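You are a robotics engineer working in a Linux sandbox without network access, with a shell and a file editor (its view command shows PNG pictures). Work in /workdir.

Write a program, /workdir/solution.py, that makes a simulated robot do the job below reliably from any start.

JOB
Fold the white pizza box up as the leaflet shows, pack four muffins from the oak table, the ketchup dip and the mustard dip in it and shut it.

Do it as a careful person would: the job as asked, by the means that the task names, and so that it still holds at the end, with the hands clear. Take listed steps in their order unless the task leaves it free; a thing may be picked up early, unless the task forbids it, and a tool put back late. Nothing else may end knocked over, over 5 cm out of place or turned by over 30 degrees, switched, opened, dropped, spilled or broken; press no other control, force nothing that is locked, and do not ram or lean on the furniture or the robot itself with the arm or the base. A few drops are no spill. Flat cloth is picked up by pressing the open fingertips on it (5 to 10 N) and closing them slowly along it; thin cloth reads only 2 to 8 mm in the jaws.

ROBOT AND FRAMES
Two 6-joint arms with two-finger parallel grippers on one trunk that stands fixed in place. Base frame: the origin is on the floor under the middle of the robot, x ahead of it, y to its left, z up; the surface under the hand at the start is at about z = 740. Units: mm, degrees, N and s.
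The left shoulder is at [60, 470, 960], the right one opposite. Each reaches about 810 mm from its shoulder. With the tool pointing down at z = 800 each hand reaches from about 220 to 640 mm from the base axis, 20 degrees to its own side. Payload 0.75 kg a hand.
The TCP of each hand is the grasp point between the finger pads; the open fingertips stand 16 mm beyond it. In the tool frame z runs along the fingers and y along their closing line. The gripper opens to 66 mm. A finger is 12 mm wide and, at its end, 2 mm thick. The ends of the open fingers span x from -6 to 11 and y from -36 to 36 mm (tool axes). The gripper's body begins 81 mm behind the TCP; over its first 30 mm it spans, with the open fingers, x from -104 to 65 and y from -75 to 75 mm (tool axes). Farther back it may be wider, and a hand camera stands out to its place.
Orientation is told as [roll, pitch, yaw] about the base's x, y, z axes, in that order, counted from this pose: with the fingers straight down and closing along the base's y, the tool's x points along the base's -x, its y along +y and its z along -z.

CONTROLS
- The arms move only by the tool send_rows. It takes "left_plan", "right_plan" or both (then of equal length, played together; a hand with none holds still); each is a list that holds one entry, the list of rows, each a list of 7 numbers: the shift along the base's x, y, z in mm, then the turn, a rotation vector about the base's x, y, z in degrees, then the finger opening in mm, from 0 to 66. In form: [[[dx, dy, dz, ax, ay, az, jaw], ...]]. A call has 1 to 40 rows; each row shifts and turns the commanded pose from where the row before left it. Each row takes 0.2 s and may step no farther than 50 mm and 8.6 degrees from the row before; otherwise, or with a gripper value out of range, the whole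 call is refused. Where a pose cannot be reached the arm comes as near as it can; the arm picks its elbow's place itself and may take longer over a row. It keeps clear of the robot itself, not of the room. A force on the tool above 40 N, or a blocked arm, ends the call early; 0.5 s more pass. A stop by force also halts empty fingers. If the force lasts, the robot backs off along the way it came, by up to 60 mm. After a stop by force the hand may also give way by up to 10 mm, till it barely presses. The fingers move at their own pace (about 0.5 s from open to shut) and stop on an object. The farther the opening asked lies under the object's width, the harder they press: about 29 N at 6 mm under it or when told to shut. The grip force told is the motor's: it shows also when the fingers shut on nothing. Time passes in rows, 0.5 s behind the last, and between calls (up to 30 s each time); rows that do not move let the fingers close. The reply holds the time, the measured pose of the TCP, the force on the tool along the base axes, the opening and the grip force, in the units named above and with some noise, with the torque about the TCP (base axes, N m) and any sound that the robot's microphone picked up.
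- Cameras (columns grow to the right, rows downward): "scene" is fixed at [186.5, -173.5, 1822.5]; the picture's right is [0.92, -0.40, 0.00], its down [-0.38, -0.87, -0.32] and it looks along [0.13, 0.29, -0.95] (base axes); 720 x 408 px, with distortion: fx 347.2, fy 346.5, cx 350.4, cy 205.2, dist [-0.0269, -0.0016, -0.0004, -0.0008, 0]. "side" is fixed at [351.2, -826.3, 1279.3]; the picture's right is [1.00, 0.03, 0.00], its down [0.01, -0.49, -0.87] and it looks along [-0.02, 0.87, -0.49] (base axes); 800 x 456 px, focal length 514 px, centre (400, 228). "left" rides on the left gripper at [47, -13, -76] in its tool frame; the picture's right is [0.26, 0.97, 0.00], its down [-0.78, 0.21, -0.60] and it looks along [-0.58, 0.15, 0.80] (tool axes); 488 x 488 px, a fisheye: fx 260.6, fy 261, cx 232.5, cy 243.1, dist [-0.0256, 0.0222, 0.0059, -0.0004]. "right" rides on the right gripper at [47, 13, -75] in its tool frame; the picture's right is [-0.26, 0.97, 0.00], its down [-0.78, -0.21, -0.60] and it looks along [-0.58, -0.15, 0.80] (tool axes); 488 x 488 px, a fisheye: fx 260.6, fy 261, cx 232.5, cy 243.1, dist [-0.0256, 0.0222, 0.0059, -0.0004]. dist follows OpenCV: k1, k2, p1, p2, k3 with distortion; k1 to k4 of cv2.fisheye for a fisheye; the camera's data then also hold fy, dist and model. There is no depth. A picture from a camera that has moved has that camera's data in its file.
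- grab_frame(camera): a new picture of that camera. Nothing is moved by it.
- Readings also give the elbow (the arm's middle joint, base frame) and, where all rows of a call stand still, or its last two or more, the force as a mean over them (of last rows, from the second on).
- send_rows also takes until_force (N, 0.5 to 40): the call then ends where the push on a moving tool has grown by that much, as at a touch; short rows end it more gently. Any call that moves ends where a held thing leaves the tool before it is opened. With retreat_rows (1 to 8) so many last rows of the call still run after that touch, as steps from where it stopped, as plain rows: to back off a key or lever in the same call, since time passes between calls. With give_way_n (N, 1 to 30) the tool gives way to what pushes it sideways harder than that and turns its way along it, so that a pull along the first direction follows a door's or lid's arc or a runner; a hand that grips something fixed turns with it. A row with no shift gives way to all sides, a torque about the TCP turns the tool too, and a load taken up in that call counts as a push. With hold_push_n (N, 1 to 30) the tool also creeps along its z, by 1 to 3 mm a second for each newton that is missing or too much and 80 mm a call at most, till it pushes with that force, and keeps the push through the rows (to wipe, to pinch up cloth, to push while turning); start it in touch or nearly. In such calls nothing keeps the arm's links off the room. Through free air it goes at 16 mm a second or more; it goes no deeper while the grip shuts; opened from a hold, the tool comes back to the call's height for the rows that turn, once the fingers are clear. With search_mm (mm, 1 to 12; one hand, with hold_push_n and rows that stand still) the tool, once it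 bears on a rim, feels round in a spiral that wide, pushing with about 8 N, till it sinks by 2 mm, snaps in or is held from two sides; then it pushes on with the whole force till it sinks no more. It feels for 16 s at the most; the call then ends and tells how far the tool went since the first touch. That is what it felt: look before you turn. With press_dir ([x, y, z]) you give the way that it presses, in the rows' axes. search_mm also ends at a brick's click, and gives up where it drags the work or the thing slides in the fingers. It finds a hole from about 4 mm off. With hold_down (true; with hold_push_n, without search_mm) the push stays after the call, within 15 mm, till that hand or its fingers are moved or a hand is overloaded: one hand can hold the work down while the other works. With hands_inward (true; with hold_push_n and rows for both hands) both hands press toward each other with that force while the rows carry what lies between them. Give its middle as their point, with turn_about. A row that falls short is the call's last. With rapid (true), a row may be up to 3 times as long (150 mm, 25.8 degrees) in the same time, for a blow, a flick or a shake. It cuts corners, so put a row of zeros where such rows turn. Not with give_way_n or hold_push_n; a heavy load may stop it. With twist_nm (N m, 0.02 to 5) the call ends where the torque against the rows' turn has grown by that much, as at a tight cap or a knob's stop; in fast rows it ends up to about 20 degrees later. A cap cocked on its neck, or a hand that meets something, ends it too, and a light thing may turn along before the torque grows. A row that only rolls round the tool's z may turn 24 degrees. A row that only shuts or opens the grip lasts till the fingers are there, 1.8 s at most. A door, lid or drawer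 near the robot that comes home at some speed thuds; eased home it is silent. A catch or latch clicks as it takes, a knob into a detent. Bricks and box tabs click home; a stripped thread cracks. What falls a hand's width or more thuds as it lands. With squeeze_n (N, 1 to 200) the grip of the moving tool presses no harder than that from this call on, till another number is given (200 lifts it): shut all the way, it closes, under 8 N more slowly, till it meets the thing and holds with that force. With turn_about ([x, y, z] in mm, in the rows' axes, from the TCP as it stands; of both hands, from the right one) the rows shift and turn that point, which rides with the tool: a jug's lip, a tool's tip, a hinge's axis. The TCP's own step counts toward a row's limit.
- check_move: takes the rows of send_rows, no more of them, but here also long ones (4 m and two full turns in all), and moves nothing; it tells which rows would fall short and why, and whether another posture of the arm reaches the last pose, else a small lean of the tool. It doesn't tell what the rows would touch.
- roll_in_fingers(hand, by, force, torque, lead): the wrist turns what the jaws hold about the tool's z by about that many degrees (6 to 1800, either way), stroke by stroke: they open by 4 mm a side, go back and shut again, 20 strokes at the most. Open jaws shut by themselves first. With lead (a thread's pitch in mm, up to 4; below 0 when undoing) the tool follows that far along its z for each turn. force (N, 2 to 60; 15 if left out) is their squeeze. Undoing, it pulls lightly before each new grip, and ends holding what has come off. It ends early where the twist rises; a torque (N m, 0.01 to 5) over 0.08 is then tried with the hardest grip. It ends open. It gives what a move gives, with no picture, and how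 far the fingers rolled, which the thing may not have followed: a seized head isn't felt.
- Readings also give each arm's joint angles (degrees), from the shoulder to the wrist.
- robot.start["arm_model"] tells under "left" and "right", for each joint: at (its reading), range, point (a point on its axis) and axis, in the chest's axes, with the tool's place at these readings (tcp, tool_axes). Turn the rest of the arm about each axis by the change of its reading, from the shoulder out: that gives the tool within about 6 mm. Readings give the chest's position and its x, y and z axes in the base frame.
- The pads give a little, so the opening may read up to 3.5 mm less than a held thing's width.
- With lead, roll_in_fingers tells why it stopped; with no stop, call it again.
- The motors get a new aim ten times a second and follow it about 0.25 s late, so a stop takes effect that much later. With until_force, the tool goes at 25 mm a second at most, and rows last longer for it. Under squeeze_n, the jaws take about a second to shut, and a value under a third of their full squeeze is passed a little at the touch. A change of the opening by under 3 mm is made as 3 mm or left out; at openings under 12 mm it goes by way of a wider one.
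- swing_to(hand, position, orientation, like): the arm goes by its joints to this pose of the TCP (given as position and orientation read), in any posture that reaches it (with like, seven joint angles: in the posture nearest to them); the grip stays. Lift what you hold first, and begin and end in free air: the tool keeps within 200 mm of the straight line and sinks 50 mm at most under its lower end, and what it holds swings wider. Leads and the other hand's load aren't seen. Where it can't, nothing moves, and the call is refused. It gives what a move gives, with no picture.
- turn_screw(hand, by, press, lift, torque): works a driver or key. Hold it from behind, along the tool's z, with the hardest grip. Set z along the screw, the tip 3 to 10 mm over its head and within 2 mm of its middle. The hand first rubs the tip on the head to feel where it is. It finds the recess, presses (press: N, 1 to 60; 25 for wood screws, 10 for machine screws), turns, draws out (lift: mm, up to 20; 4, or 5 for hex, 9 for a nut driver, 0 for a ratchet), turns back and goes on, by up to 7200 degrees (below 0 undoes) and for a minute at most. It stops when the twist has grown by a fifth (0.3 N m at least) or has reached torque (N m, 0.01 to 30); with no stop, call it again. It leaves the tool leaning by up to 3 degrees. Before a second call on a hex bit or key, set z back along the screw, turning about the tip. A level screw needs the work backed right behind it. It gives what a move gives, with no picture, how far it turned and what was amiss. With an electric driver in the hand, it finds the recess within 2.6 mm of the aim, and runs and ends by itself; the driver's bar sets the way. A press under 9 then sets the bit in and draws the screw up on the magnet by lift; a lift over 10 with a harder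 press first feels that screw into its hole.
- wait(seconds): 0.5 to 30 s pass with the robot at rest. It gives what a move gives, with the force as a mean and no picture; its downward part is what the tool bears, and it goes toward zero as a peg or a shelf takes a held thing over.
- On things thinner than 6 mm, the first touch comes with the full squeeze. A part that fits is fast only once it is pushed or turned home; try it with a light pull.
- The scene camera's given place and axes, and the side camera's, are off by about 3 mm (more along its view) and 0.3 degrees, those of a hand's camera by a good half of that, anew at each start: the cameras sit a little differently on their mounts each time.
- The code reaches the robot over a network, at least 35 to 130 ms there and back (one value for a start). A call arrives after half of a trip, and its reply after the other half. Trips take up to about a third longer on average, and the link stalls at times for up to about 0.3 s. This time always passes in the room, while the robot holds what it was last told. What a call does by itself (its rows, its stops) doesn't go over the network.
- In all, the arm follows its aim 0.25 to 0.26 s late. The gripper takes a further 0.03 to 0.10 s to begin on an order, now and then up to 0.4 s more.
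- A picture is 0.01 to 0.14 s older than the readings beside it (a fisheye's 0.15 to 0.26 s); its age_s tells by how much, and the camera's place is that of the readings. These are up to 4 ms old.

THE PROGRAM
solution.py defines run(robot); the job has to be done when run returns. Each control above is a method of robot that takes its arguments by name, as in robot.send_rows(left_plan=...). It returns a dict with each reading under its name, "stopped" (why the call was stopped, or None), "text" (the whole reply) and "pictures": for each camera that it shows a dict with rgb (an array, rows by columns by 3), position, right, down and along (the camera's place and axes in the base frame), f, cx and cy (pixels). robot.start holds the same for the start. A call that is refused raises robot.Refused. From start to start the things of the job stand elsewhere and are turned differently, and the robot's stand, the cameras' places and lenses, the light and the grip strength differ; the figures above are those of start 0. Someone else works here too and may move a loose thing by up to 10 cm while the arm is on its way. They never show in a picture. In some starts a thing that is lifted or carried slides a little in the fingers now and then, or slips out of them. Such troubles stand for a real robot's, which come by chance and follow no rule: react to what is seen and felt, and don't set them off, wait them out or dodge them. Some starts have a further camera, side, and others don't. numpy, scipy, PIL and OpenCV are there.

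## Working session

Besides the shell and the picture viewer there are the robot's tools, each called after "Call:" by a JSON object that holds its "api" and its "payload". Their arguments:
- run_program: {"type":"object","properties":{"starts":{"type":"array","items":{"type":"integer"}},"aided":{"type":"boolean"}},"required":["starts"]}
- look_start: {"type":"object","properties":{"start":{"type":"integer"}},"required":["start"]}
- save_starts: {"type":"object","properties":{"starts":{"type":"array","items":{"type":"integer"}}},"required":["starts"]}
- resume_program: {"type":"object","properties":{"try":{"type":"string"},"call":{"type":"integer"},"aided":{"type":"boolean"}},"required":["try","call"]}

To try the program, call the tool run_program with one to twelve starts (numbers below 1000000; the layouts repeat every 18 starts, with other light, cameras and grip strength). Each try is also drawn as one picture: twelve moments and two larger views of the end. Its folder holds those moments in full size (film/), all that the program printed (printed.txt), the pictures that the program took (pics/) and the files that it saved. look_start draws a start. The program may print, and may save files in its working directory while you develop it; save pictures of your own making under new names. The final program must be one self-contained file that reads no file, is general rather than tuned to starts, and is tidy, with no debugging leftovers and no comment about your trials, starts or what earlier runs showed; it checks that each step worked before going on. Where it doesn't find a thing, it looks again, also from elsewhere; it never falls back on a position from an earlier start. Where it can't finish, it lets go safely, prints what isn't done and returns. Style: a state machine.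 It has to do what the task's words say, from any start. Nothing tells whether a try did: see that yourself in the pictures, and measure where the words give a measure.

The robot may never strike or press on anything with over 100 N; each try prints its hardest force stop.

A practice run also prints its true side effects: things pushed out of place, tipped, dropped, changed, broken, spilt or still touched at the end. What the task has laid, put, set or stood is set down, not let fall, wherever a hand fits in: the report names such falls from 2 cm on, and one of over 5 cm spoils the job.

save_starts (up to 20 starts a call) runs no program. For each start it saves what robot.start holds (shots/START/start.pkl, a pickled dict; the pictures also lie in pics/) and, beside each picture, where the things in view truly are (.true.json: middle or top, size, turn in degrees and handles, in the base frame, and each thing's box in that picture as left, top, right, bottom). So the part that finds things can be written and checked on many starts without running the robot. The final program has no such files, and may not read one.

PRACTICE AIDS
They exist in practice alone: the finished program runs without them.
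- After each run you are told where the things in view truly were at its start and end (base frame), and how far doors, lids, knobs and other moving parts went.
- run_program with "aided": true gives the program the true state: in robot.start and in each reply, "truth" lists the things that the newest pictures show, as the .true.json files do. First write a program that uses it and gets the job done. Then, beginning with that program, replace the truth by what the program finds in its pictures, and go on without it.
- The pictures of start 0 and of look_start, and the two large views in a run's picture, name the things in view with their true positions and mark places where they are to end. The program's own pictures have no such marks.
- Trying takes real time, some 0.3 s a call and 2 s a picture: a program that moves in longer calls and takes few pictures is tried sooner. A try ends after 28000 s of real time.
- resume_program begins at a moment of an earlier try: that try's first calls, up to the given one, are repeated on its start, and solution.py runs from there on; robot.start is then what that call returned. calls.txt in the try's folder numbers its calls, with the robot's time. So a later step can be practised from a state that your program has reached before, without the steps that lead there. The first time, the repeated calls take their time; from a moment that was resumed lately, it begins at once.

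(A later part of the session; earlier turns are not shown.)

```bash
cd /workdir; cat src/a_core.py src/b_blank.py src/b_box.py
```

```text
import re

import numpy as np
import cv2
from scipy.ndimage import gaussian_filter1d, map_coordinates
from scipy.optimize import least_squares
from scipy.spatial.transform import Rotation

TABLE = 740.0
CARD = 3.0
FLOOR = TABLE + CARD


class Failed(Exception):
    """A step that cannot be finished."""


# ---------------------------------------------------------------- geometry

def vec(*a):
    return np.array(a, float)


def unit(v):
    v = np.asarray(v, float)
    return v / np.linalg.norm(v, axis=-1, keepdims=True)


def sind(a):
    return np.sin(np.radians(a))


def cosd(a):
    return np.cos(np.radians(a))


def atand(y, x):
    return np.degrees(np.arctan2(y, x))


def rx(a):
    return np.array([[1, 0, 0], [0, cosd(a), -sind(a)], [0, sind(a), cosd(a)]])


def ry(a):
    return np.array([[cosd(a), 0, sind(a)], [0, 1, 0], [-sind(a), 0, cosd(a)]])


def rz(a):
    return np.array([[cosd(a), -sind(a), 0], [sind(a), cosd(a), 0], [0, 0, 1]])


def turn(v):
    return cv2.Rodrigues(np.radians(np.asarray(v, float)))[0]


def turn_of(R):
    return Rotation.from_matrix(R).as_rotvec(degrees=True)


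DOWN = np.diag([-1.0, 1.0, -1.0])


# -------------------------------------------------------------------- arms

HANDS = ("left", "right")
TIP = vec(4.5, 0, 15.5)                       # middle of the fingertips' ends, tool frame
JOINT_LOW = vec(-172, -100, 12, -172, 6, -172)
JOINT_HIGH = vec(172, 68, 170, 172, 122, 172)
STIFFNESS = vec(150, 250, 230, 60, 150, 30)    # N m per radian
CAL_SIGMA = vec(*[0.5] * 3, *[2.0] * 3, *[0.25] * 3, *[5.0] * 3, *[0.25] * 3, *[1.8] * 3)


class Arm:
    """One arm: its kinematics, its calibration and the command it was last given.

    Poses are those of the fingertips' middle. `cal` holds the joints' zero
    errors, the turn and shift of the arm's foot, and those of the camera's mount.
    """

    def __init__(self, name, start):
        self.name = name
        self.sign = -1 if name == "left" else 1
        self.shoulder = vec(60, -470 * self.sign, 960)
        self.cal = np.zeros(18)
        self.jaw = 66.0
        camera = start["pictures"][name]
        self.read(start)
        self.mount_R = self.read_R.T @ camera_axes(camera)
        self.mount_p = vec(47.05, 12.3 * self.sign, -75.45) - TIP
        self.restart()

    def read(self, reply):
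        angles = reply[self.name + "_orientation"]
        self.read_R = Rotation.from_euler("xyz", angles, degrees=True).as_matrix() @ DOWN
        self.read_p = np.array(reply[self.name + "_position"]) + self.read_R @ TIP
        q = np.array(reply[self.name + "_joint angles"], float)[[0, 1, 3, 4, 5, 6]]
        fine = self.solve(self.read_p, self.read_R)
        self.q = fine if fine is not None and np.abs(fine - q).max() < 3 else q
        self.width = reply[self.name + "_width"]
        self.force = np.array(reply[self.name + "_force"])

    def restart(self):
        """Take the command to be where the arm is, as at the start and after a stop."""
        self.aim = self.q.copy()
        self.bias, self.slack, self.strain, self.push = np.zeros(6), np.zeros(6), np.zeros(6), np.zeros(3)
        self.cmd = self.links(self.aim + self.lead(self.aim))[2:]

    def links(self, q):
        upper = rz(self.sign * q[0]) @ ry(q[1])
        elbow = self.shoulder + upper @ vec(60, 0, 300)
        fore = upper @ ry(q[2])
        wrist = elbow + 300 * fore[:, 2]
        R = fore @ rz(self.sign * q[3]) @ ry(q[4]) @ rz(self.sign * q[5])
        return elbow, wrist, wrist + R @ (TIP + vec(0, 0, 200)), R

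    def solve(self, p, R):
        w = p - R @ (TIP + vec(0, 0, 200)) - self.shoulder
        reach, upper, crook = np.linalg.norm(w), np.hypot(60, 300), atand(60, 300)
        if not 50 < reach < upper + 300:
            return None
        heading = atand(w[1], w[0])
        lift = np.degrees(np.arccos((upper ** 2 + reach ** 2 - 300 ** 2) / (2 * upper * reach)))
        bend = np.degrees(np.arccos((reach ** 2 - upper ** 2 - 300 ** 2) / (600 * upper)))
        q2, q3 = atand(np.hypot(w[0], w[1]), w[2]) - lift - crook, bend + crook
        M = (rz(heading) @ ry(q2 + q3)).T @ R
        return vec(self.sign * heading, q2, q3, self.sign * atand(M[1, 2], M[0, 2]),
                   np.degrees(np.arccos(np.clip(M[2, 2], -1, 1))), self.sign * atand(M[2, 1], -M[2, 0]))

    def pose(self, q=None, cal=None):
        """The true pose at these joint readings."""
        cal = self.cal if cal is None else cal
        p, R = self.links((self.q if q is None else q) + cal[:6])[2:]
        foot = turn(cal[6:9])
        return self.shoulder + foot @ (p - self.shoulder) + cal[9:12], foot @ R

    def joints(self, p, R):
        """The joint readings for a true pose, or None out of reach."""
        foot = turn(self.cal[6:9])
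        q = self.solve(self.shoulder + foot.T @ (p - self.cal[9:12] - self.shoulder), foot.T @ R)
        if q is None:
            return None
        q = q - self.cal[:6]
        return q if (q > JOINT_LOW).all() and (q < JOINT_HIGH).all() else None

    def camera(self, q, cal=None):
        cal = self.cal if cal is None else cal
        p, R = self.pose(q, cal)
        return R @ turn(cal[12:15]) @ self.mount_R, p + R @ (self.mount_p + cal[15:18])

    def torque(self, q, force):
        """The joint torques with which the fingertips exert this force."""
        tip = self.links(q)[2]
        return np.array([(self.links(q + 0.01 * d)[2] - tip) @ force for d in np.eye(6)]) / np.radians(10)

    def lead(self, q):
        """How far the command must lie ahead of the joints to beat their friction and sag, and to push."""
        lever = np.hypot(*(self.links(q)[1] - self.shoulder)[:2]) / 400
        band = vec(0.17, 0.46 + 0.65 * lever, 0.44, 0.15, 0.2, 0.17)
        return band * self.slack + vec(0, -1.27 * lever, -0.3, 0, 0, 0) + self.bias + self.strain

    def row(self, aim, jaw, push):
        """The row that takes the joints to `aim`, where the fingertips exert the force `push`."""
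        strain = np.degrees(self.torque(aim, push) / STIFFNESS) if push.any() else np.zeros(6)
        self.slack = np.clip(self.slack + (aim - self.aim + 0.5 * (strain - self.strain)) / 0.15, -1, 1)
        self.bias *= np.exp(-np.abs(aim - self.aim).max() / 15)
        self.aim, self.jaw, self.push, self.strain = aim, jaw, push, strain
        p, R = self.links(aim + self.lead(aim))[2:]
        step = np.r_[(p - R @ TIP) - (self.cmd[0] - self.cmd[1] @ TIP), turn_of(R @ self.cmd[1].T)]
        self.cmd = (p, R)
        return np.r_[step, jaw]


# ----------------------------------------------------------------- cameras

def camera_axes(picture):
    return Rotation.from_matrix(np.array([picture["right"], picture["down"], picture["along"]]).T).as_matrix()


class View:
    """A picture with the camera's model and pose."""

    def __init__(self, picture, arm=None):
        self.arm = arm
        self.rgb = cv2.GaussianBlur(np.asarray(picture["rgb"], np.float32), (0, 0), 0.7)
        self.R, self.p = camera_axes(picture), np.array(picture["position"], float)
        self.focal = vec(picture["f"], picture.get("fy", picture["f"]))
        self.centre = vec(picture["cx"], picture["cy"])
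        self.dist = np.r_[picture.get("dist", []), np.zeros(5)]
        self.fisheye = picture.get("model") == "fisheye"
        self.clear = np.ones(self.rgb.shape[:2], np.float32)
        if arm:
            R = self.R @ arm.mount_R.T
            q = arm.solve(self.p - R @ arm.mount_p, R)
            self.q = q if q is not None and np.abs(q - arm.q).max() < 5 else arm.q
            self.width = arm.width
            self.place()
            self.mask_hand()

    def place(self, cal=None):
        self.R, self.p = self.arm.camera(self.q, cal)

    def mask_hand(self):
        """Blank out the hand's own fingers and body, and the fisheye's dark corners."""
        h, w = self.clear.shape
        y, x = np.mgrid[:h, :w]
        self.clear[np.hypot(x - self.centre[0], y - self.centre[1]) > 1.08 * self.focal[0]] = 0
        self.clear[int(self.centre[1] + 0.72 * self.focal[1]):] = 0
        for side in (1, -1):
            for part in finger_parts(self.width, side):
                a, b = np.triu_indices(len(part), 1)
                t = np.linspace(0, 1, 8)[:, None, None]
                points = (part[a] * t + part[b] * (1 - t)).reshape(-1, 3)
                uv = self.project(points, self.arm.mount_R, self.arm.mount_p + self.arm.cal[15:18])
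                hull = cv2.convexHull(uv.round().astype(np.int32))
                cv2.fillConvexPoly(self.clear, hull, 0)
                cv2.polylines(self.clear, [hull], True, 0, 14)

    def project(self, P, R=None, p=None):
        Q = (np.asarray(P, float) - (self.p if p is None else p)) @ (self.R if R is None else R)
        k = self.dist
        if self.fisheye:
            r = np.hypot(Q[..., 0], Q[..., 1]) + 1e-9
            t = np.arctan2(r, Q[..., 2])
            t2 = np.minimum(t * t, 2.5)
            xy = Q[..., :2] * (t * (1 + t2 * (k[0] + t2 * (k[1] + t2 * (k[2] + t2 * k[3])))) / r)[..., None]
        else:
            x, y = np.moveaxis(Q[..., :2] / np.maximum(Q[..., 2:], 1e-3), -1, 0)
            r2 = np.minimum(x * x + y * y, 3)
            s = 1 + r2 * (k[0] + r2 * (k[1] + r2 * k[4]))
            xy = np.stack([x * s + 2 * k[2] * x * y + k[3] * (r2 + 2 * x * x),
                           y * s + k[2] * (r2 + 2 * y * y) + 2 * k[3] * x * y], -1)
        return xy * self.focal + self.centre

    def sample(self, uv):
        """Colours at these pixels, and whether each shows the room."""
        flat = np.clip(uv, -1e4, 1e4).reshape(-1, uv.shape[-2], 2).astype(np.float32)
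        rgb = cv2.remap(self.rgb, flat, None, cv2.INTER_LINEAR)
        clear = cv2.remap(self.clear, flat, None, cv2.INTER_LINEAR) > 0.99
        return rgb.reshape(*uv.shape[:-1], 3), clear.reshape(uv.shape[:-1])

    def plan(self, xs, ys, z):
        """The picture as a map of the level z: rows go along x, columns along y."""
        X, Y = np.meshgrid(xs, ys, indexing="ij")
        return self.sample(self.project(np.stack([X, Y, np.full(X.shape, z)], -1)))


def finger_parts(width, side):
    """Convex pieces of one finger, in the fingertip frame."""
    y = width / 2
    blade = [(-5, y - 0.5, 0), (5, y - 0.5, 0), (-5, y + 1.5, 0), (5, y + 1.5, 0), (-30, y + 5, -70),
             (26, y + 5, -70), (-30, y + 26, -70), (26, y + 26, -70), (-26, y + 26, -58), (22, y + 26, -58)]
    block = [(x, y + d, z) for x in (-30, 26) for d in (4, 26) for z in (-68, -94)]
    return [np.array(part, float) * (1, side, 1) for part in (blade, block)]


# --------------------------------------------------------------- the blank

# Box frame: origin in the middle of the bottom's upper face, y toward the front
# wall, z up. The outline runs along the +x half from the front to the lid's flap.
OUTLINE = [(0, 215.9), (33, 215.9), (33, 218.9), (67, 218.9), (67, 215.9), (86.1, 215.9), (88.9, 160.3),
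           (88.9, 153.6), (96, 153.6), (136.7, 153.6), (146.8, 133.4), (146.8, 93.6), (148.8, 93.6),
           (148.8, -93.6), (146.8, -93.6), (146.8, -133.4), (136.7, -153.6), (98, -153.6), (93, -157),
           (98, -162.6), (106, -168), (118, -182), (136, -213.6), (136, -310.8), (88, -329.7), (87, -337),
           (82.2, -337), (70.6, -384.8), (0, -384.8)]
SLITS = [((94, 150), (94, 96)), ((93.5, -96), (93.5, -150)), ((33, 90.4), (67, 90.4))]


def edge_samples(segments, step=4.0):
    """Points along both mirror images of the segments, with the outward normals."""
    points, normals = [], []
    for a, b in np.array(segments, float):
        length = np.linalg.norm(b - a)
        d = (b - a) / length
        for t in np.linspace(2.5, length - 2.5, int(length / step)) if length > 8 else ():
            for s in (1, -1):
                points.append((s * (a + d * t)[0], (a + d * t)[1], 0))
                normals.append((-s * d[1], d[0], 0))
    return np.array(points), np.array(normals)


RIM_P, RIM_N = edge_samples(list(zip(OUTLINE, OUTLINE[1:])))
SLIT_P, SLIT_N = edge_samples(SLITS)
BLANK_P, BLANK_N = np.r_[RIM_P, SLIT_P], np.r_[RIM_N, SLIT_N]
BLANK_SLIT = np.arange(len(BLANK_P)) >= len(RIM_P)


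def place(pose, P):
    """Box-frame points in the base frame; pose is (x, y, heading)."""
    return np.asarray(P, float) @ rz(pose[2]).T + vec(pose[0], pose[1], FLOOR)


def paleness(rgb):
    return (rgb[..., 2] + 4) / (rgb[..., 0] + 4)


def find_edges(view, P, N, slit, reach):
    """Search along each point's normal for the card's edge, or for a dark slit.

    Returns which points found one, where in the picture, and the normals there.
    """
    uv = view.project(P)
    along = view.project(P + np.cross(N, (0, 0, 1))) - uv
    normal = unit(along[:, ::-1] * (1, -1) + 1e-9)
    normal *= np.sign(((view.project(P + N) - uv) * normal).sum(1))[:, None]
    s = np.arange(-reach - 5, reach + 5.01, 0.5)
    rgb, clear = view.sample(uv[:, None] + s[:, None] * normal[:, None])
    blue, pale = rgb[..., 2], paleness(rgb)
    wide = gaussian_filter1d(blue, 2.0, axis=1)

    def at(a, shift):
        return a[:, 10 + shift:len(s) - 10 + shift]

    step = at(blue, -2) - at(blue, 2)
    is_step = at(clear, -6) & at(clear, 6) & (at(pale, -6) > at(pale, 6) + 0.14) & (at(pale, -6) > 0.6)
    dip = np.minimum(at(blue, -10), at(blue, 10)) - at(wide, 0)
    is_dip = at(clear, -10) & at(clear, 10) & (at(pale, -10) > 0.66) & (at(pale, 10) > 0.66)
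    slit = slit[:, None]
    score = np.where(slit, dip * is_dip, step * is_step) / (at(blue, -6) + 20)
    peak = np.where(slit, -at(wide, 0), step)
    best, rows = score.argmax(1), np.arange(len(P))
    found = (score[rows, best] > 0.1) & (best > 0) & (best < score.shape[1] - 1)
    best = np.clip(best, 1, score.shape[1] - 2)
    y0, y1, y2 = (peak[rows, best + k] for k in (-1, 0, 1))
    fine = np.clip(0.5 * (y0 - y2) / np.minimum(y0 - 2 * y1 + y2, -1e-3), -1, 1)
    return found, uv + (s[10 + best] + 0.5 * fine)[:, None] * normal, normal


def robust_step(residual, x, sigma, prior, prior_sigma, rounds=3):
    """Gauss-Newton rounds on pixel residuals with a Cauchy loss and a Gaussian prior."""
    W = np.diag(1 / np.asarray(prior_sigma, float) ** 2)
    for _ in range(rounds):
        e = residual(x)
        J = np.stack([(residual(x + d * 0.01) - e) / 0.01 for d in np.eye(len(x))], 1)
        w = 1 / (sigma ** 2 + e ** 2)
        x = x - np.linalg.solve(J.T @ (w[:, None] * J) + W, J.T @ (w * e) + W @ (x - prior))
    return x


def search_blank(view):
    """Match the flat blank's shape over the whole table. Returns its pose and the match's share."""
    cell = 6.0
    xs, ys = np.arange(-200, 1000, cell), np.arange(-800, 800, cell)
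    rgb, seen = view.plan(xs, ys, FLOOR)
    pale, light = paleness(rgb), rgb.max(-1)
    ahead = seen & (xs[:, None] > 220) & (xs[:, None] < 620) & (np.abs(ys) < 450)
    wood = ahead & (pale < np.percentile(pale[ahead], 40))
    card = np.clip((pale - np.median(pale[wood]) - 0.2) / 0.12, -1, 1)
    card *= seen & (light > 0.7 * np.median(light[wood]))
    shape = np.array(OUTLINE + [(-x, y) for x, y in OUTLINE[::-1]])
    best = (-1.0, None)
    for heading in np.arange(-180, 180, 3.0):
        mask = np.zeros((111, 111), np.uint8)
        corners = (shape + (0, 84)) @ rz(heading)[:2, :2].T / cell + 55
        cv2.fillPoly(mask, [corners[:, ::-1].round().astype(np.int32)], 1)
        ring = cv2.dilate(mask, np.ones((7, 7), np.uint8)) - mask
        edge = mask - cv2.erode(mask, np.ones((7, 7), np.uint8))
        template = (mask / mask.sum() + edge / edge.sum() - ring / ring.sum()).astype(np.float32) / 3
        score = cv2.matchTemplate(card.astype(np.float32), template, cv2.TM_CCORR)
        _, top, _, (j, i) = cv2.minMaxLoc(score)
        if top > best[0]:
            best = (top, vec(*(vec(xs[i + 55], ys[j + 55]) + rz(heading)[:2, :2] @ (0, 84)), heading))
    return best[1], best[0]


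def fit_flat(views, pose, use=None, reaches=(8, 5, 3, 2), spread=(30, 30, 10)):
    """Refine the box's pose on the edges of its parts that lie flat. Returns it and the points that fit."""
    use = np.ones(len(BLANK_P), bool) if use is None else use
    P, N, slit = BLANK_P[use], BLANK_N[use], BLANK_SLIT[use]
    guess = pose
    for reach in reaches:
        hits = [find_edges(v, place(pose, P), N @ rz(pose[2]).T, slit, reach) for v in views]

        def residual(x):
            return np.concatenate([((v.project(place(x, P[ok])) - uv[ok]) * n[ok]).sum(1)
                                   for v, (ok, uv, n) in zip(views, hits)])

        pose = robust_step(residual, pose, max(0.4, reach / 5), guess, spread)
    return pose, int((np.abs(residual(pose)) < 1).sum())


# ------------------------------------------------------------- calibration

FINGER_EDGE = np.array([(-12.7, 2.7, -20), (-0.2, -0.7, 14.4), (9.6, -0.4, 15.0), (15.9, 17.0, -20)]) - TIP


def fit_mount(views):
    """How far the hand's camera sits off its given place, from the outline of the fingertips."""
    arm, shift = views[0].arm, np.zeros(3)
    P, T = [], []
    for side in (1, -1):
        corners = (FINGER_EDGE + (0, views[0].width / 2, 0)) * (1, side, 1)
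        for k, ts in enumerate((np.linspace(0.08, 0.92, 12), np.linspace(0.2, 0.8, 6), np.linspace(0.08, 0.92, 12))):
            P += [corners[k] + (corners[k + 1] - corners[k]) * t for t in ts]
            T += [(corners[k + 1] - corners[k]) * side] * len(ts)
    P, T = np.array(P), np.array(T)
    light = np.mean([v.rgb.max(2) for v in views], 0)

    def pixels(points, x):
        return views[0].project(points, arm.mount_R, arm.mount_p + x)

    for reach in (14, 8, 4, 2):
        uv = pixels(P, shift)
        normal = unit((pixels(P + 0.01 * T, shift) - uv)[:, ::-1] * (1, -1))
        normal *= np.sign((pixels(P[14] * (1, 0, 1), shift) - uv[14]) @ normal[14])
        s = np.arange(-reach - 1, reach + 1.01, 0.25)
        line = uv[:, None] + s[:, None] * normal[:, None]
        profile = map_coordinates(light, [line[..., 1], line[..., 0]], order=1)
        rise = profile[:, 8:] - profile[:, :-8]
        edge, ok = uv + s[4 + rise.argmax(1)][:, None] * normal, rise.max(1) > 15
        shift = robust_step(lambda x: ((pixels(P, x) - edge) * normal).sum(1) * ok,
                            shift, max(0.4, reach / 5), np.zeros(3), [2.0] * 3)
    return shift


def fit_camera(view, pose):
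    """Move one hand camera's pose till the blank's edges fit. Returns the points that do."""
    P, N = place(pose, BLANK_P), BLANK_N @ rz(pose[2]).T
    R0, p0, x = view.R, view.p, np.zeros(6)
    for reach in (30, 20, 12, 8, 5, 3):
        ok, uv, n = find_edges(view, P, N, BLANK_SLIT, reach)

        def residual(y):
            return ((view.project(P[ok], turn(y[:3]) @ R0, p0 + y[3:]) - uv[ok]) * n[ok]).sum(1)

        x = robust_step(residual, x, max(0.5, reach / 5), np.zeros(6), [2.5] * 3 + [8] * 3)
        view.R, view.p = turn(x[:3]) @ R0, p0 + x[3:]
    return int((np.abs(residual(x)) < 1).sum())


def calibrate(arms, views, pose):
    """Fit both arms' errors and the blank's pose to the hands' pictures of the flat blank.

    The views start from their own best camera poses. Returns the pose and each view's share of fitting points.
    """
    mounts = [fit_mount([v for v in views if v.arm is arm]) for arm in arms]
    prior = np.concatenate([np.r_[np.zeros(15), m] for m in mounts] + [pose])
    sigma = np.concatenate([np.r_[CAL_SIGMA[:15], [0.3] * 3] for _ in arms] + [vec(8, 8, 1)])
    x = np.concatenate([np.r_[arm.cal[:15], m] for arm, m in zip(arms, mounts)] + [pose])
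    for reach, noise in ((3, 8.0), (6, 2.0), (4, 1.0), (3, 0.6), (2, 0.6)):
        hits = [find_edges(v, place(x[-3:], BLANK_P), BLANK_N @ rz(x[-1]).T, BLANK_SLIT, reach) for v in views]

        def residuals(y):
            cal = {arm: y[18 * k:18 * k + 18] for k, arm in enumerate(arms)}
            return [((v.project(place(y[-3:], BLANK_P[ok]), *v.arm.camera(v.q, cal[v.arm])) - uv[ok]) * n[ok]).sum(1)
                    for v, (ok, uv, n) in zip(views, hits)]

        x = robust_step(lambda y: np.concatenate(residuals(y)), x, noise, prior, sigma / 3)
        for k, arm in enumerate(arms):
            arm.cal = x[18 * k:18 * k + 18]
        for v in views:
            v.place()
    return x[-3:], [float(np.mean(np.abs(e) < 1.5)) if len(e) else 0.0 for e in residuals(x)]


# --------------------------------------------------------- the folded box

def mirrored(half):
    return half + [(-x, y) for x, y in half[::-1]]


# Panel: its parent, a point on its crease, the way out from the crease, and its outline on the flat blank.
PANELS = {
    "bottom": (None, (0, 0), (0, 1), mirrored([(91.5, 96.6), (91.5, -96.6)])),
    "front": ("bottom", (0, 96.6), (0, 1), mirrored([(93.2, 153.7), (93.2, 96.6)])),
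    "rim": ("front", (0, 153.7), (0, 1), mirrored([(88.9, 160.3), (88.9, 153.7)])),
    "inner": ("rim", (0, 160.3), (0, 1), mirrored([(86.1, 215.9), (88.9, 160.3)])),
    "back": ("bottom", (0, -96.6), (0, -1), mirrored([(92, -96.6), (92, -153.4)])),
    "lid": ("back", (0, -153.4), (0, -1), mirrored([(86.8, -153.4), (86.8, -336.8)])),
    "flap": ("lid", (0, -336.8), (0, -1), mirrored([(82.2, -336.8), (70.6, -384.8)])),
}
for s in (1, -1):
    PANELS["side", s] = ("bottom", (91.5 * s, 0), (s, 0),
                         [(x * s, y) for x, y in ((91.5, 93.6), (148.8, 93.6), (148.8, -93.6), (91.5, -93.6))])
    PANELS["wing", s] = ("lid", (86.8 * s, 0), (s, 0),
                         [(x * s, y) for x, y in ((86.8, -161), (98, -162.6), (106, -168), (118, -182), (136, -213.6),
                                                  (136, -310.8), (86.8, -329.7))])
    for t in (1, -1):
        PANELS["ear", s, t] = (("side", s), (0, 93.3 * t), (0, t),
                               [(x * s, y * t) for x, y in ((94.8, 93.3), (94.8, 153.6), (136.7, 153.6), (146.8, 133.4),
                                                            (146.8, 93.3))])


def folded(name, angles, P):
    """Where points of one panel, given on the flat blank, lie when the creases stand at these angles."""
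    P = np.asarray(P, float)
    while name != "bottom":
        parent, point, out, _ = PANELS[name]
        pivot = vec(*point, -CARD / 2)
        P = (P - pivot) @ turn(angles.get(name, 0) * vec(out[1], -out[0], 0)).T + pivot
        name = parent
    return P
```

```bash
cd /workdir; cat src/b_items.py src/c_rig.py src/d_fold.py src/x_dev.py
```

```text
# ----------------------------------------------------- muffins and dip cups

CELL = 2.0


def ring_means(image, inner, outer, sectors=1):
    """The mean of a map over each sector of a ring round every cell."""
    n = int(outer / CELL) + 1
    x, y = np.mgrid[-n:n + 1, -n:n + 1] * CELL
    ring = (np.hypot(x, y) >= inner) & (np.hypot(x, y) <= outer)
    sector = np.floor(atand(y, x) * sectors / 360) % sectors
    kernels = [(ring & (sector == k)).astype(np.float32) for k in range(sectors)]
    return np.array([cv2.filter2D(image, -1, k / k.sum()) for k in kernels])


def tints(rgb):
    """How yellow, how red and how pale each colour is."""
    total = rgb.sum(-1) + 15
    return (rgb[..., 1] - rgb[..., 2]) / total, (rgb[..., 0] - rgb[..., 1]) / total, (rgb[..., 2] + 5) / total


def find_items(view, low, high, ground=TABLE):
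    """Muffins and dips that stand between two corners of the table: a list of (kind, point, score)."""
    xs, ys = np.arange(low[0] - 36, high[0] + 36, CELL), np.arange(low[1] - 36, high[1] + 36, CELL)
    rgb, seen = view.plan(xs, ys, ground + 27)
    yellow, red, pale = tints(rgb)
    whole = ring_means(seen.astype(np.float32), 0, 26)[0] > 0.97
    crust = ring_means(yellow, 11, 19, 6)
    dome = np.sort(crust - ring_means(yellow, 28, 34, 6), 0)[1]
    dot = cv2.dilate(ring_means(red, 0, 4)[0], np.ones((7, 7))) - ring_means(red, 13, 20)[0]
    muffin = np.minimum(dome / 0.035, np.minimum(dot / 0.04, (crust.min(0) - 0.07) / 0.035)) + dome
    lid = ring_means(pale, 19, 24, 6)
    label = ring_means(pale, 0, 14, 3).max(0)
    bright = ring_means(rgb[..., 2], 19, 24, 6).min(0) / (ring_means(rgb[..., 2], 0, 14)[0] + 10)
    dip = np.minimum((lid.min(0) - label) / 0.05, bright / 1.3)
    score = np.maximum(muffin, dip) * whole
    found = []
    while score.max() > 1:
        i, j = np.unravel_index(score.argmax(), score.shape)
        kind = "muffin"
        if dip[i, j] > 1:
            patch = np.s_[max(i - 5, 0):i + 6, max(j - 5, 0):j + 6]
            kind = "mustard" if yellow[patch].mean() > 0.5 * red[patch].mean() else "ketchup"
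        point = centre_item(view, kind, vec(xs[i], ys[j]), ground)
        if point is not None:
            found.append((kind, point, float(score[i, j])))
        score[max(i - 17, 0):i + 18, max(j - 17, 0):j + 18] = 0
    return found


def centre_item(view, kind, point, ground):
    """Fit a circle to a muffin's dome or to a dip's label. Returns its middle, or None if it is no such circle."""
    radius, height = (23.5, 22.5) if kind == "muffin" else (17.0, 31.0)
    angles = np.arange(0, 360, 10.0)
    out = np.c_[cosd(angles), sind(angles)]
    for reach in (8, 4):
        r = np.arange(radius - reach - 2, radius + reach + 2.01, 0.5)
        xy = point + out[:, None] * r[:, None]
        rgb, seen = view.sample(view.project(np.dstack([xy, np.full(xy.shape[:2], ground + height)])))
        yellow, _, pale = tints(rgb)
        inside = yellow * np.sqrt(rgb[..., 0]) if kind == "muffin" else -pale
        fall = (inside[:, :-6] - inside[:, 6:]) * seen.all(1)[:, None]
        edge, x = r[3 + fall.argmax(1)], vec(0, 0, radius)
        ok = fall.max(1) > 0.25 * np.median(fall.max(1))
        x = robust_step(lambda c: (edge - out @ c[:2] - c[2]) * ok, x, 1.0, x, vec(10, 10, 2))
        point = point + x[:2]
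    fits = ok & (np.abs(edge - out @ x[:2] - x[2]) < 2.5)
    return point if fits.mean() > 0.6 and abs(x[2] - radius) < 3.5 else None


# ------------------------------------------------------------------ motion

def frame(pointing, closing):
    """The tool's axes with the fingers along `pointing` and the jaws' line near `closing`."""
    z = unit(pointing)
    x = unit(np.cross(closing, z))
    return np.stack([x, np.cross(z, x), z], 1)


def leaning(heading, tilt):
    """The direction `tilt` degrees off straight down, toward `heading`."""
    return vec(sind(tilt) * cosd(heading), sind(tilt) * sind(heading), -cosd(tilt))


class Rig:
    """Both arms and the cameras, behind the robot's calls."""

    def __init__(self, robot):
        self.robot = robot
        self.left, self.right = self.arms = [Arm(name, robot.start) for name in HANDS]
        self.scene_pose = None

    def look(self, arm=None):
        name = arm.name if arm else "scene"
        view = View(self.robot.grab_frame(camera=name)["pictures"][name], arm)
        if not arm and self.scene_pose:
            view.R, view.p = self.scene_pose
        return view

    def play(self, aims, **options):
        """Send joint aims, {arm: [(joints, jaw), ...]}, as rows. Returns why it stopped early, if it did."""
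        rows = {arm: [] for arm in aims}
        for step in zip(*aims.values()):
            steps = [arm.row(*aim) for arm, aim in zip(aims, step)]
            parts = int(max(max(np.linalg.norm(s[:3]) / 48, np.linalg.norm(s[3:6]) / 8.3) for s in steps)) + 1
            for arm, s in zip(aims, steps):
                rows[arm] += [[float(v) for v in (*(s[:6] / parts), s[6])]] * parts
        done, count = 0, len(next(iter(rows.values())))
        while done < count:
            plans = {arm.name + "_plan": [r[done:done + 40]] for arm, r in rows.items()}
            self.note(self.robot.send_rows(**plans, **options))
            why = self.reply["stopped"]
            if why and "left the tool" in why:
                done += int(re.search(r"row (\d+)", why).group(1))
                say('   (left at row', done, 'of', count, ')')
            elif why:
                for arm in aims:
                    arm.restart()
                return why
            else:
                done += 40
        return None

    def note(self, reply):
        self.reply = reply
        for arm in self.arms:
            arm.read(reply)

    def swing(self, arm, p, R):
        """Go to a pose given outright, so that the command is known exactly from here on."""
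        arm.restart()
        arm.aim = arm.joints(p, R)
        p, R = arm.cmd = arm.links(arm.aim + arm.lead(arm.aim))[2:]
        self.note(self.robot.swing_to(hand=arm.name, position=(p - R @ TIP).tolist(),
                                      orientation=Rotation.from_matrix(R @ DOWN).as_euler("xyz", degrees=True).tolist(),
                                      like=np.insert(arm.aim, 2, 0).tolist()))

    def wait(self, seconds):
        self.note(self.robot.wait(seconds=seconds))

    def move(self, paths, speed=100.0, **options):
        """Take the fingertips in straight lines through poses: {arm: [(point, axes, jaw[, push]), ...]}."""
        aims = {arm: [] for arm in paths}
        last = {arm: (arm.aim, arm.jaw, arm.push) for arm in paths}
        for keys in zip(*paths.values()):
            goals, count = {}, 1
            for arm, (p, R, jaw, *push) in zip(paths, keys):
                q = arm.joints(p, R)
                if q is None:
                    raise Failed(f"the {arm.name} hand cannot reach {np.round(p)}")
                goals[arm] = (q, jaw, vec(*push[0]) if push else np.zeros(3))
                way = np.linalg.norm(p - arm.pose(last[arm][0])[0]) / (0.2 * speed)
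                count = max(count, way, np.abs(q - last[arm][0]).max() / min(7.0, 2 + 0.04 * speed),
                            np.linalg.norm(goals[arm][2] - last[arm][2]) / 4)
            for arm in paths:
                (qa, ja, fa), (qb, jb, fb) = last[arm], goals[arm]
                for t in np.linspace(0, 1, int(np.ceil(count)) + 1)[1:]:
                    aims[arm].append((self.between(arm, qa, qb, t), ja + t * (jb - ja), fa + t * (fb - fa)))
            last = goals
        return self.play(aims, **options)

    @staticmethod
    def between(arm, qa, qb, t):
        """Joints part of the way along a straight line, with the wrist rolling evenly."""
        q = qa + t * (qb - qa)
        (pa, Ra), (pb, Rb) = arm.pose(qa), arm.pose(qb)
        for _ in range(2):
            R = frame(Ra[:, 2] + t * (Rb[:, 2] - Ra[:, 2]), arm.pose(q)[1][:, 1])
            straight = arm.joints(pa + t * (pb - pa), R)
            if straight is None:
                break
            q = np.r_[straight[:5], q[5]]
        return q

    def settle(self, *arms, tolerance=1.0, tries=3):
        """In free air, learn what the joints lack of their aim and make it good."""
        for _ in range(tries):
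            off = [a for a in arms if np.linalg.norm(a.pose()[0] - a.pose(a.aim)[0]) > tolerance]
            if not off:
                break
            for arm in off:
                lack = arm.aim - arm.q
                arm.bias += np.clip(lack, -3, 3) * np.where(lack * arm.slack < 0, 0.7, 0.9)
                arm.slack = np.where(np.abs(lack) > 0.12, np.sign(lack), arm.slack)
            self.play({arm: [(arm.aim, arm.jaw, arm.push)] * 2 for arm in off})


# ----------------------------------------------------------------- folding

UP = vec(0, 0, 1)
TOUCH = 1.0                                    # the pads touch this far ahead of the fingertips


def tool(pointing, closing, camera):
    """The tool's axes as `frame` gives them, with the hand's camera on the side toward `camera`."""
    R = frame(pointing, closing)
    return R if R[:, 0] @ camera > 0 else R @ rz(180)


class Crease:
    """A level crease as one hand works it: a point on it, the way out to the panel's free edge and how far that is,
    and the way along it toward which the hand leans."""

    def __init__(self, point, out, depth, side, lean):
        self.point, self.out, self.depth, self.side, self.lean = vec(*point, 0), vec(*out, 0), depth, vec(*side, 0), lean

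    def pad(self, r, z, tilt, jaw, inward=0.0, upward=0.0):
        """The pose with the low corner of the outer finger's pad r out from the crease and z above the card."""
        out, up = self.out * cosd(tilt) - UP * sind(tilt), UP * cosd(tilt) + self.out * sind(tilt)
        R = tool(-up * cosd(self.lean) - self.side * sind(self.lean), out, self.side)
        p = self.point + r * self.out + (z + TOUCH) * UP - out * jaw / 2 + up * 5.5 * sind(self.lean)
        return p, R, jaw, upward * UP - inward * self.out

    def at(self, angle, tilt, jaw, force):
        """The pose in which that pad holds the panel up at this angle."""
        slope = max(angle, 90 - tilt)
        r = self.depth * cosd(angle) + 1.5 * sind(angle) - 11 * cosd(slope)
        z = self.depth * sind(angle) - 1.5 * cosd(angle) - 11 * sind(slope) - 1.5
        return self.pad(r, max(z, -1.5), tilt, jaw, force * sind(slope), force * cosd(slope))


# ---- development helpers
import pickle
np.set_printoptions(precision=1, suppress=True, linewidth=200)
LOG = open('log.txt', 'w')
def say(*a): print(*a, file=LOG, flush=True)
def angles(reply):
    return {t['name'][16:]: t['now'] for t in reply.get('truth') or [] if 'now' in t and t['name'].startswith('white pizza')}
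def boxtruth(reply):
    return [(t['centre'], t['yaw'], t['tilt']) for t in reply.get('truth') or [] if t['name'] == 'white pizza box']
def local(pose, p): return rz(pose[2]).T @ (p - vec(pose[0], pose[1], FLOOR))
def rep(rig, pose, tag, *arms):
    r = rig.reply
    say(tag, 't', r['time_s'], r['stopped'] or '', [l for l in r['text'].split('\n') if 'sound' in l or 'heard' in l] or '', {k: v for k, v in angles(r).items() if abs(v) > 0.5}, boxtruth(r))
    for a in arms: say('    ', a.name, 'aim', local(pose, a.pose(a.aim)[0]), 'at', local(pose, a.pose()[0]), 'w', a.width, 'F', a.force @ rz(pose[2]))
def snap(rig, *cams):
    for c in cams: rig.reply = dict(rig.reply, truth=rig.robot.grab_frame(camera=c).get('truth'))
def keep(rig, pose, tag=''): pickle.dump((pose, [dict(a.__dict__) for a in rig.arms]), open('state%s.pkl' % tag, 'wb')); tag and say('KEPT', tag, rig.reply['time_s'])
def restore(robot):
    import base64
    pose, ds = pickle.loads(base64.b64decode(STATE))
    rig = Rig.__new__(Rig); rig.robot = robot; rig.scene_pose = None
    rig.left, rig.right = rig.arms = [Arm.__new__(Arm) for d in ds]
    for a, d in zip(rig.arms, ds): a.strain = np.zeros(6); a.push = np.zeros(3); a.__dict__.update(d)
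    rig.wait(0.5)
    return rig, pose
def setup(robot):
    rig = Rig(robot); L, R = rig.arms
    park = {a: (vec(300, -430 * a.sign, 930), DOWN, 66) for a in rig.arms}
    for a in rig.arms: rig.swing(a, *park[a][:2])
    v = rig.look(); pose = fit_flat([v], search_blank(v)[0])[0]
    views = []
    for a in rig.arms:
        y0 = 60 if a is L else -110
        for (x, y, z, dh, tilt, roll) in ((0, 0, 110, 0, 10, 0), (50, 30, 70, 30, 35, 40), (-50, 0, 80, -25, 35, -40), (-30, -30, 110, 10, 15, -85), (20, 0, 80, -10, 40, 0), (30, 20, 100, 0, 15, 85)):
            p = place(pose, (x, y0 - y * a.sign, z)); hd = atand(*(p - a.shoulder)[[1, 0]])
            for extra in (0, 10, 20, 30):
                Rr = frame(leaning(hd + dh * a.sign, tilt + extra), rz(hd) @ (0, 1, 0)) @ rz(roll * a.sign)
                if a.joints(p, Rr) is not None: break
            else: continue
            rig.move({a: [(p, Rr, 66)] * 3}, speed=150); views.append(rig.look(a)); say('err', a.pose()[0] - a.pose(a.aim)[0], a.q - a.aim); fit_camera(views[-1], pose)
        rig.move({a: [park[a]]}, speed=200)
    pose, q = calibrate(rig.arms, views, pose); say('pose', pose, np.array(q)); say(L.cal, R.cal)
    return rig, pose
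REC = []
_note = Rig.note
def _rec(self, reply):
    _note(self, reply)
    REC.append((reply['time_s'], [(a.cmd, a.q.copy(), np.r_[a.force, reply[a.name + '_ft_torque']]) for a in self.arms]))
Rig.note = _rec
def show(rig, pose, tag, *arms):
    r = rig.reply; B = rz(pose[2])
    say(tag, r['stopped'] or '', *[l for l in r['text'].split('\n') if re.search('sound|heard|click|thud|crack', l)], {k: v for k, v in angles(r).items() if abs(v) > 0.7}, *[(local(pose, vec(*c) + (0, 0, 1)).round(0).tolist(), round((y - pose[2]) % 360 - 180), t) for c, y, t in boxtruth(r)])
    for a in arms:
        p, Rr = a.pose(); c = Rr[:, 1] * a.width / 2
        say('     ', a.name, 'aim', local(pose, a.pose(a.aim)[0]), '-y', local(pose, p - c), '+y', local(pose, p + c), 'w', a.width, 'f', r[a.name + '_finger_force'], 'F', a.force @ B)
def go(rig, pose, paths, speed=100, **o):
    B = rz(pose[2])
    return rig.move({a: [(place(pose, k[0]), B @ k[1], k[2], B @ (k[3] if len(k) > 3 else np.zeros(3))) for k in ks] for a, ks in paths.items()}, speed, **o)
_note2 = Rig.note
def _odd(self, reply):
    _note2(self, reply)
    for l in reply['text'].split('\n'):
        if l and not re.match('time_s|left_|right_|chest|stopped|.*joints allow', l): say('   >>', l[:200])
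Rig.note = _odd
```

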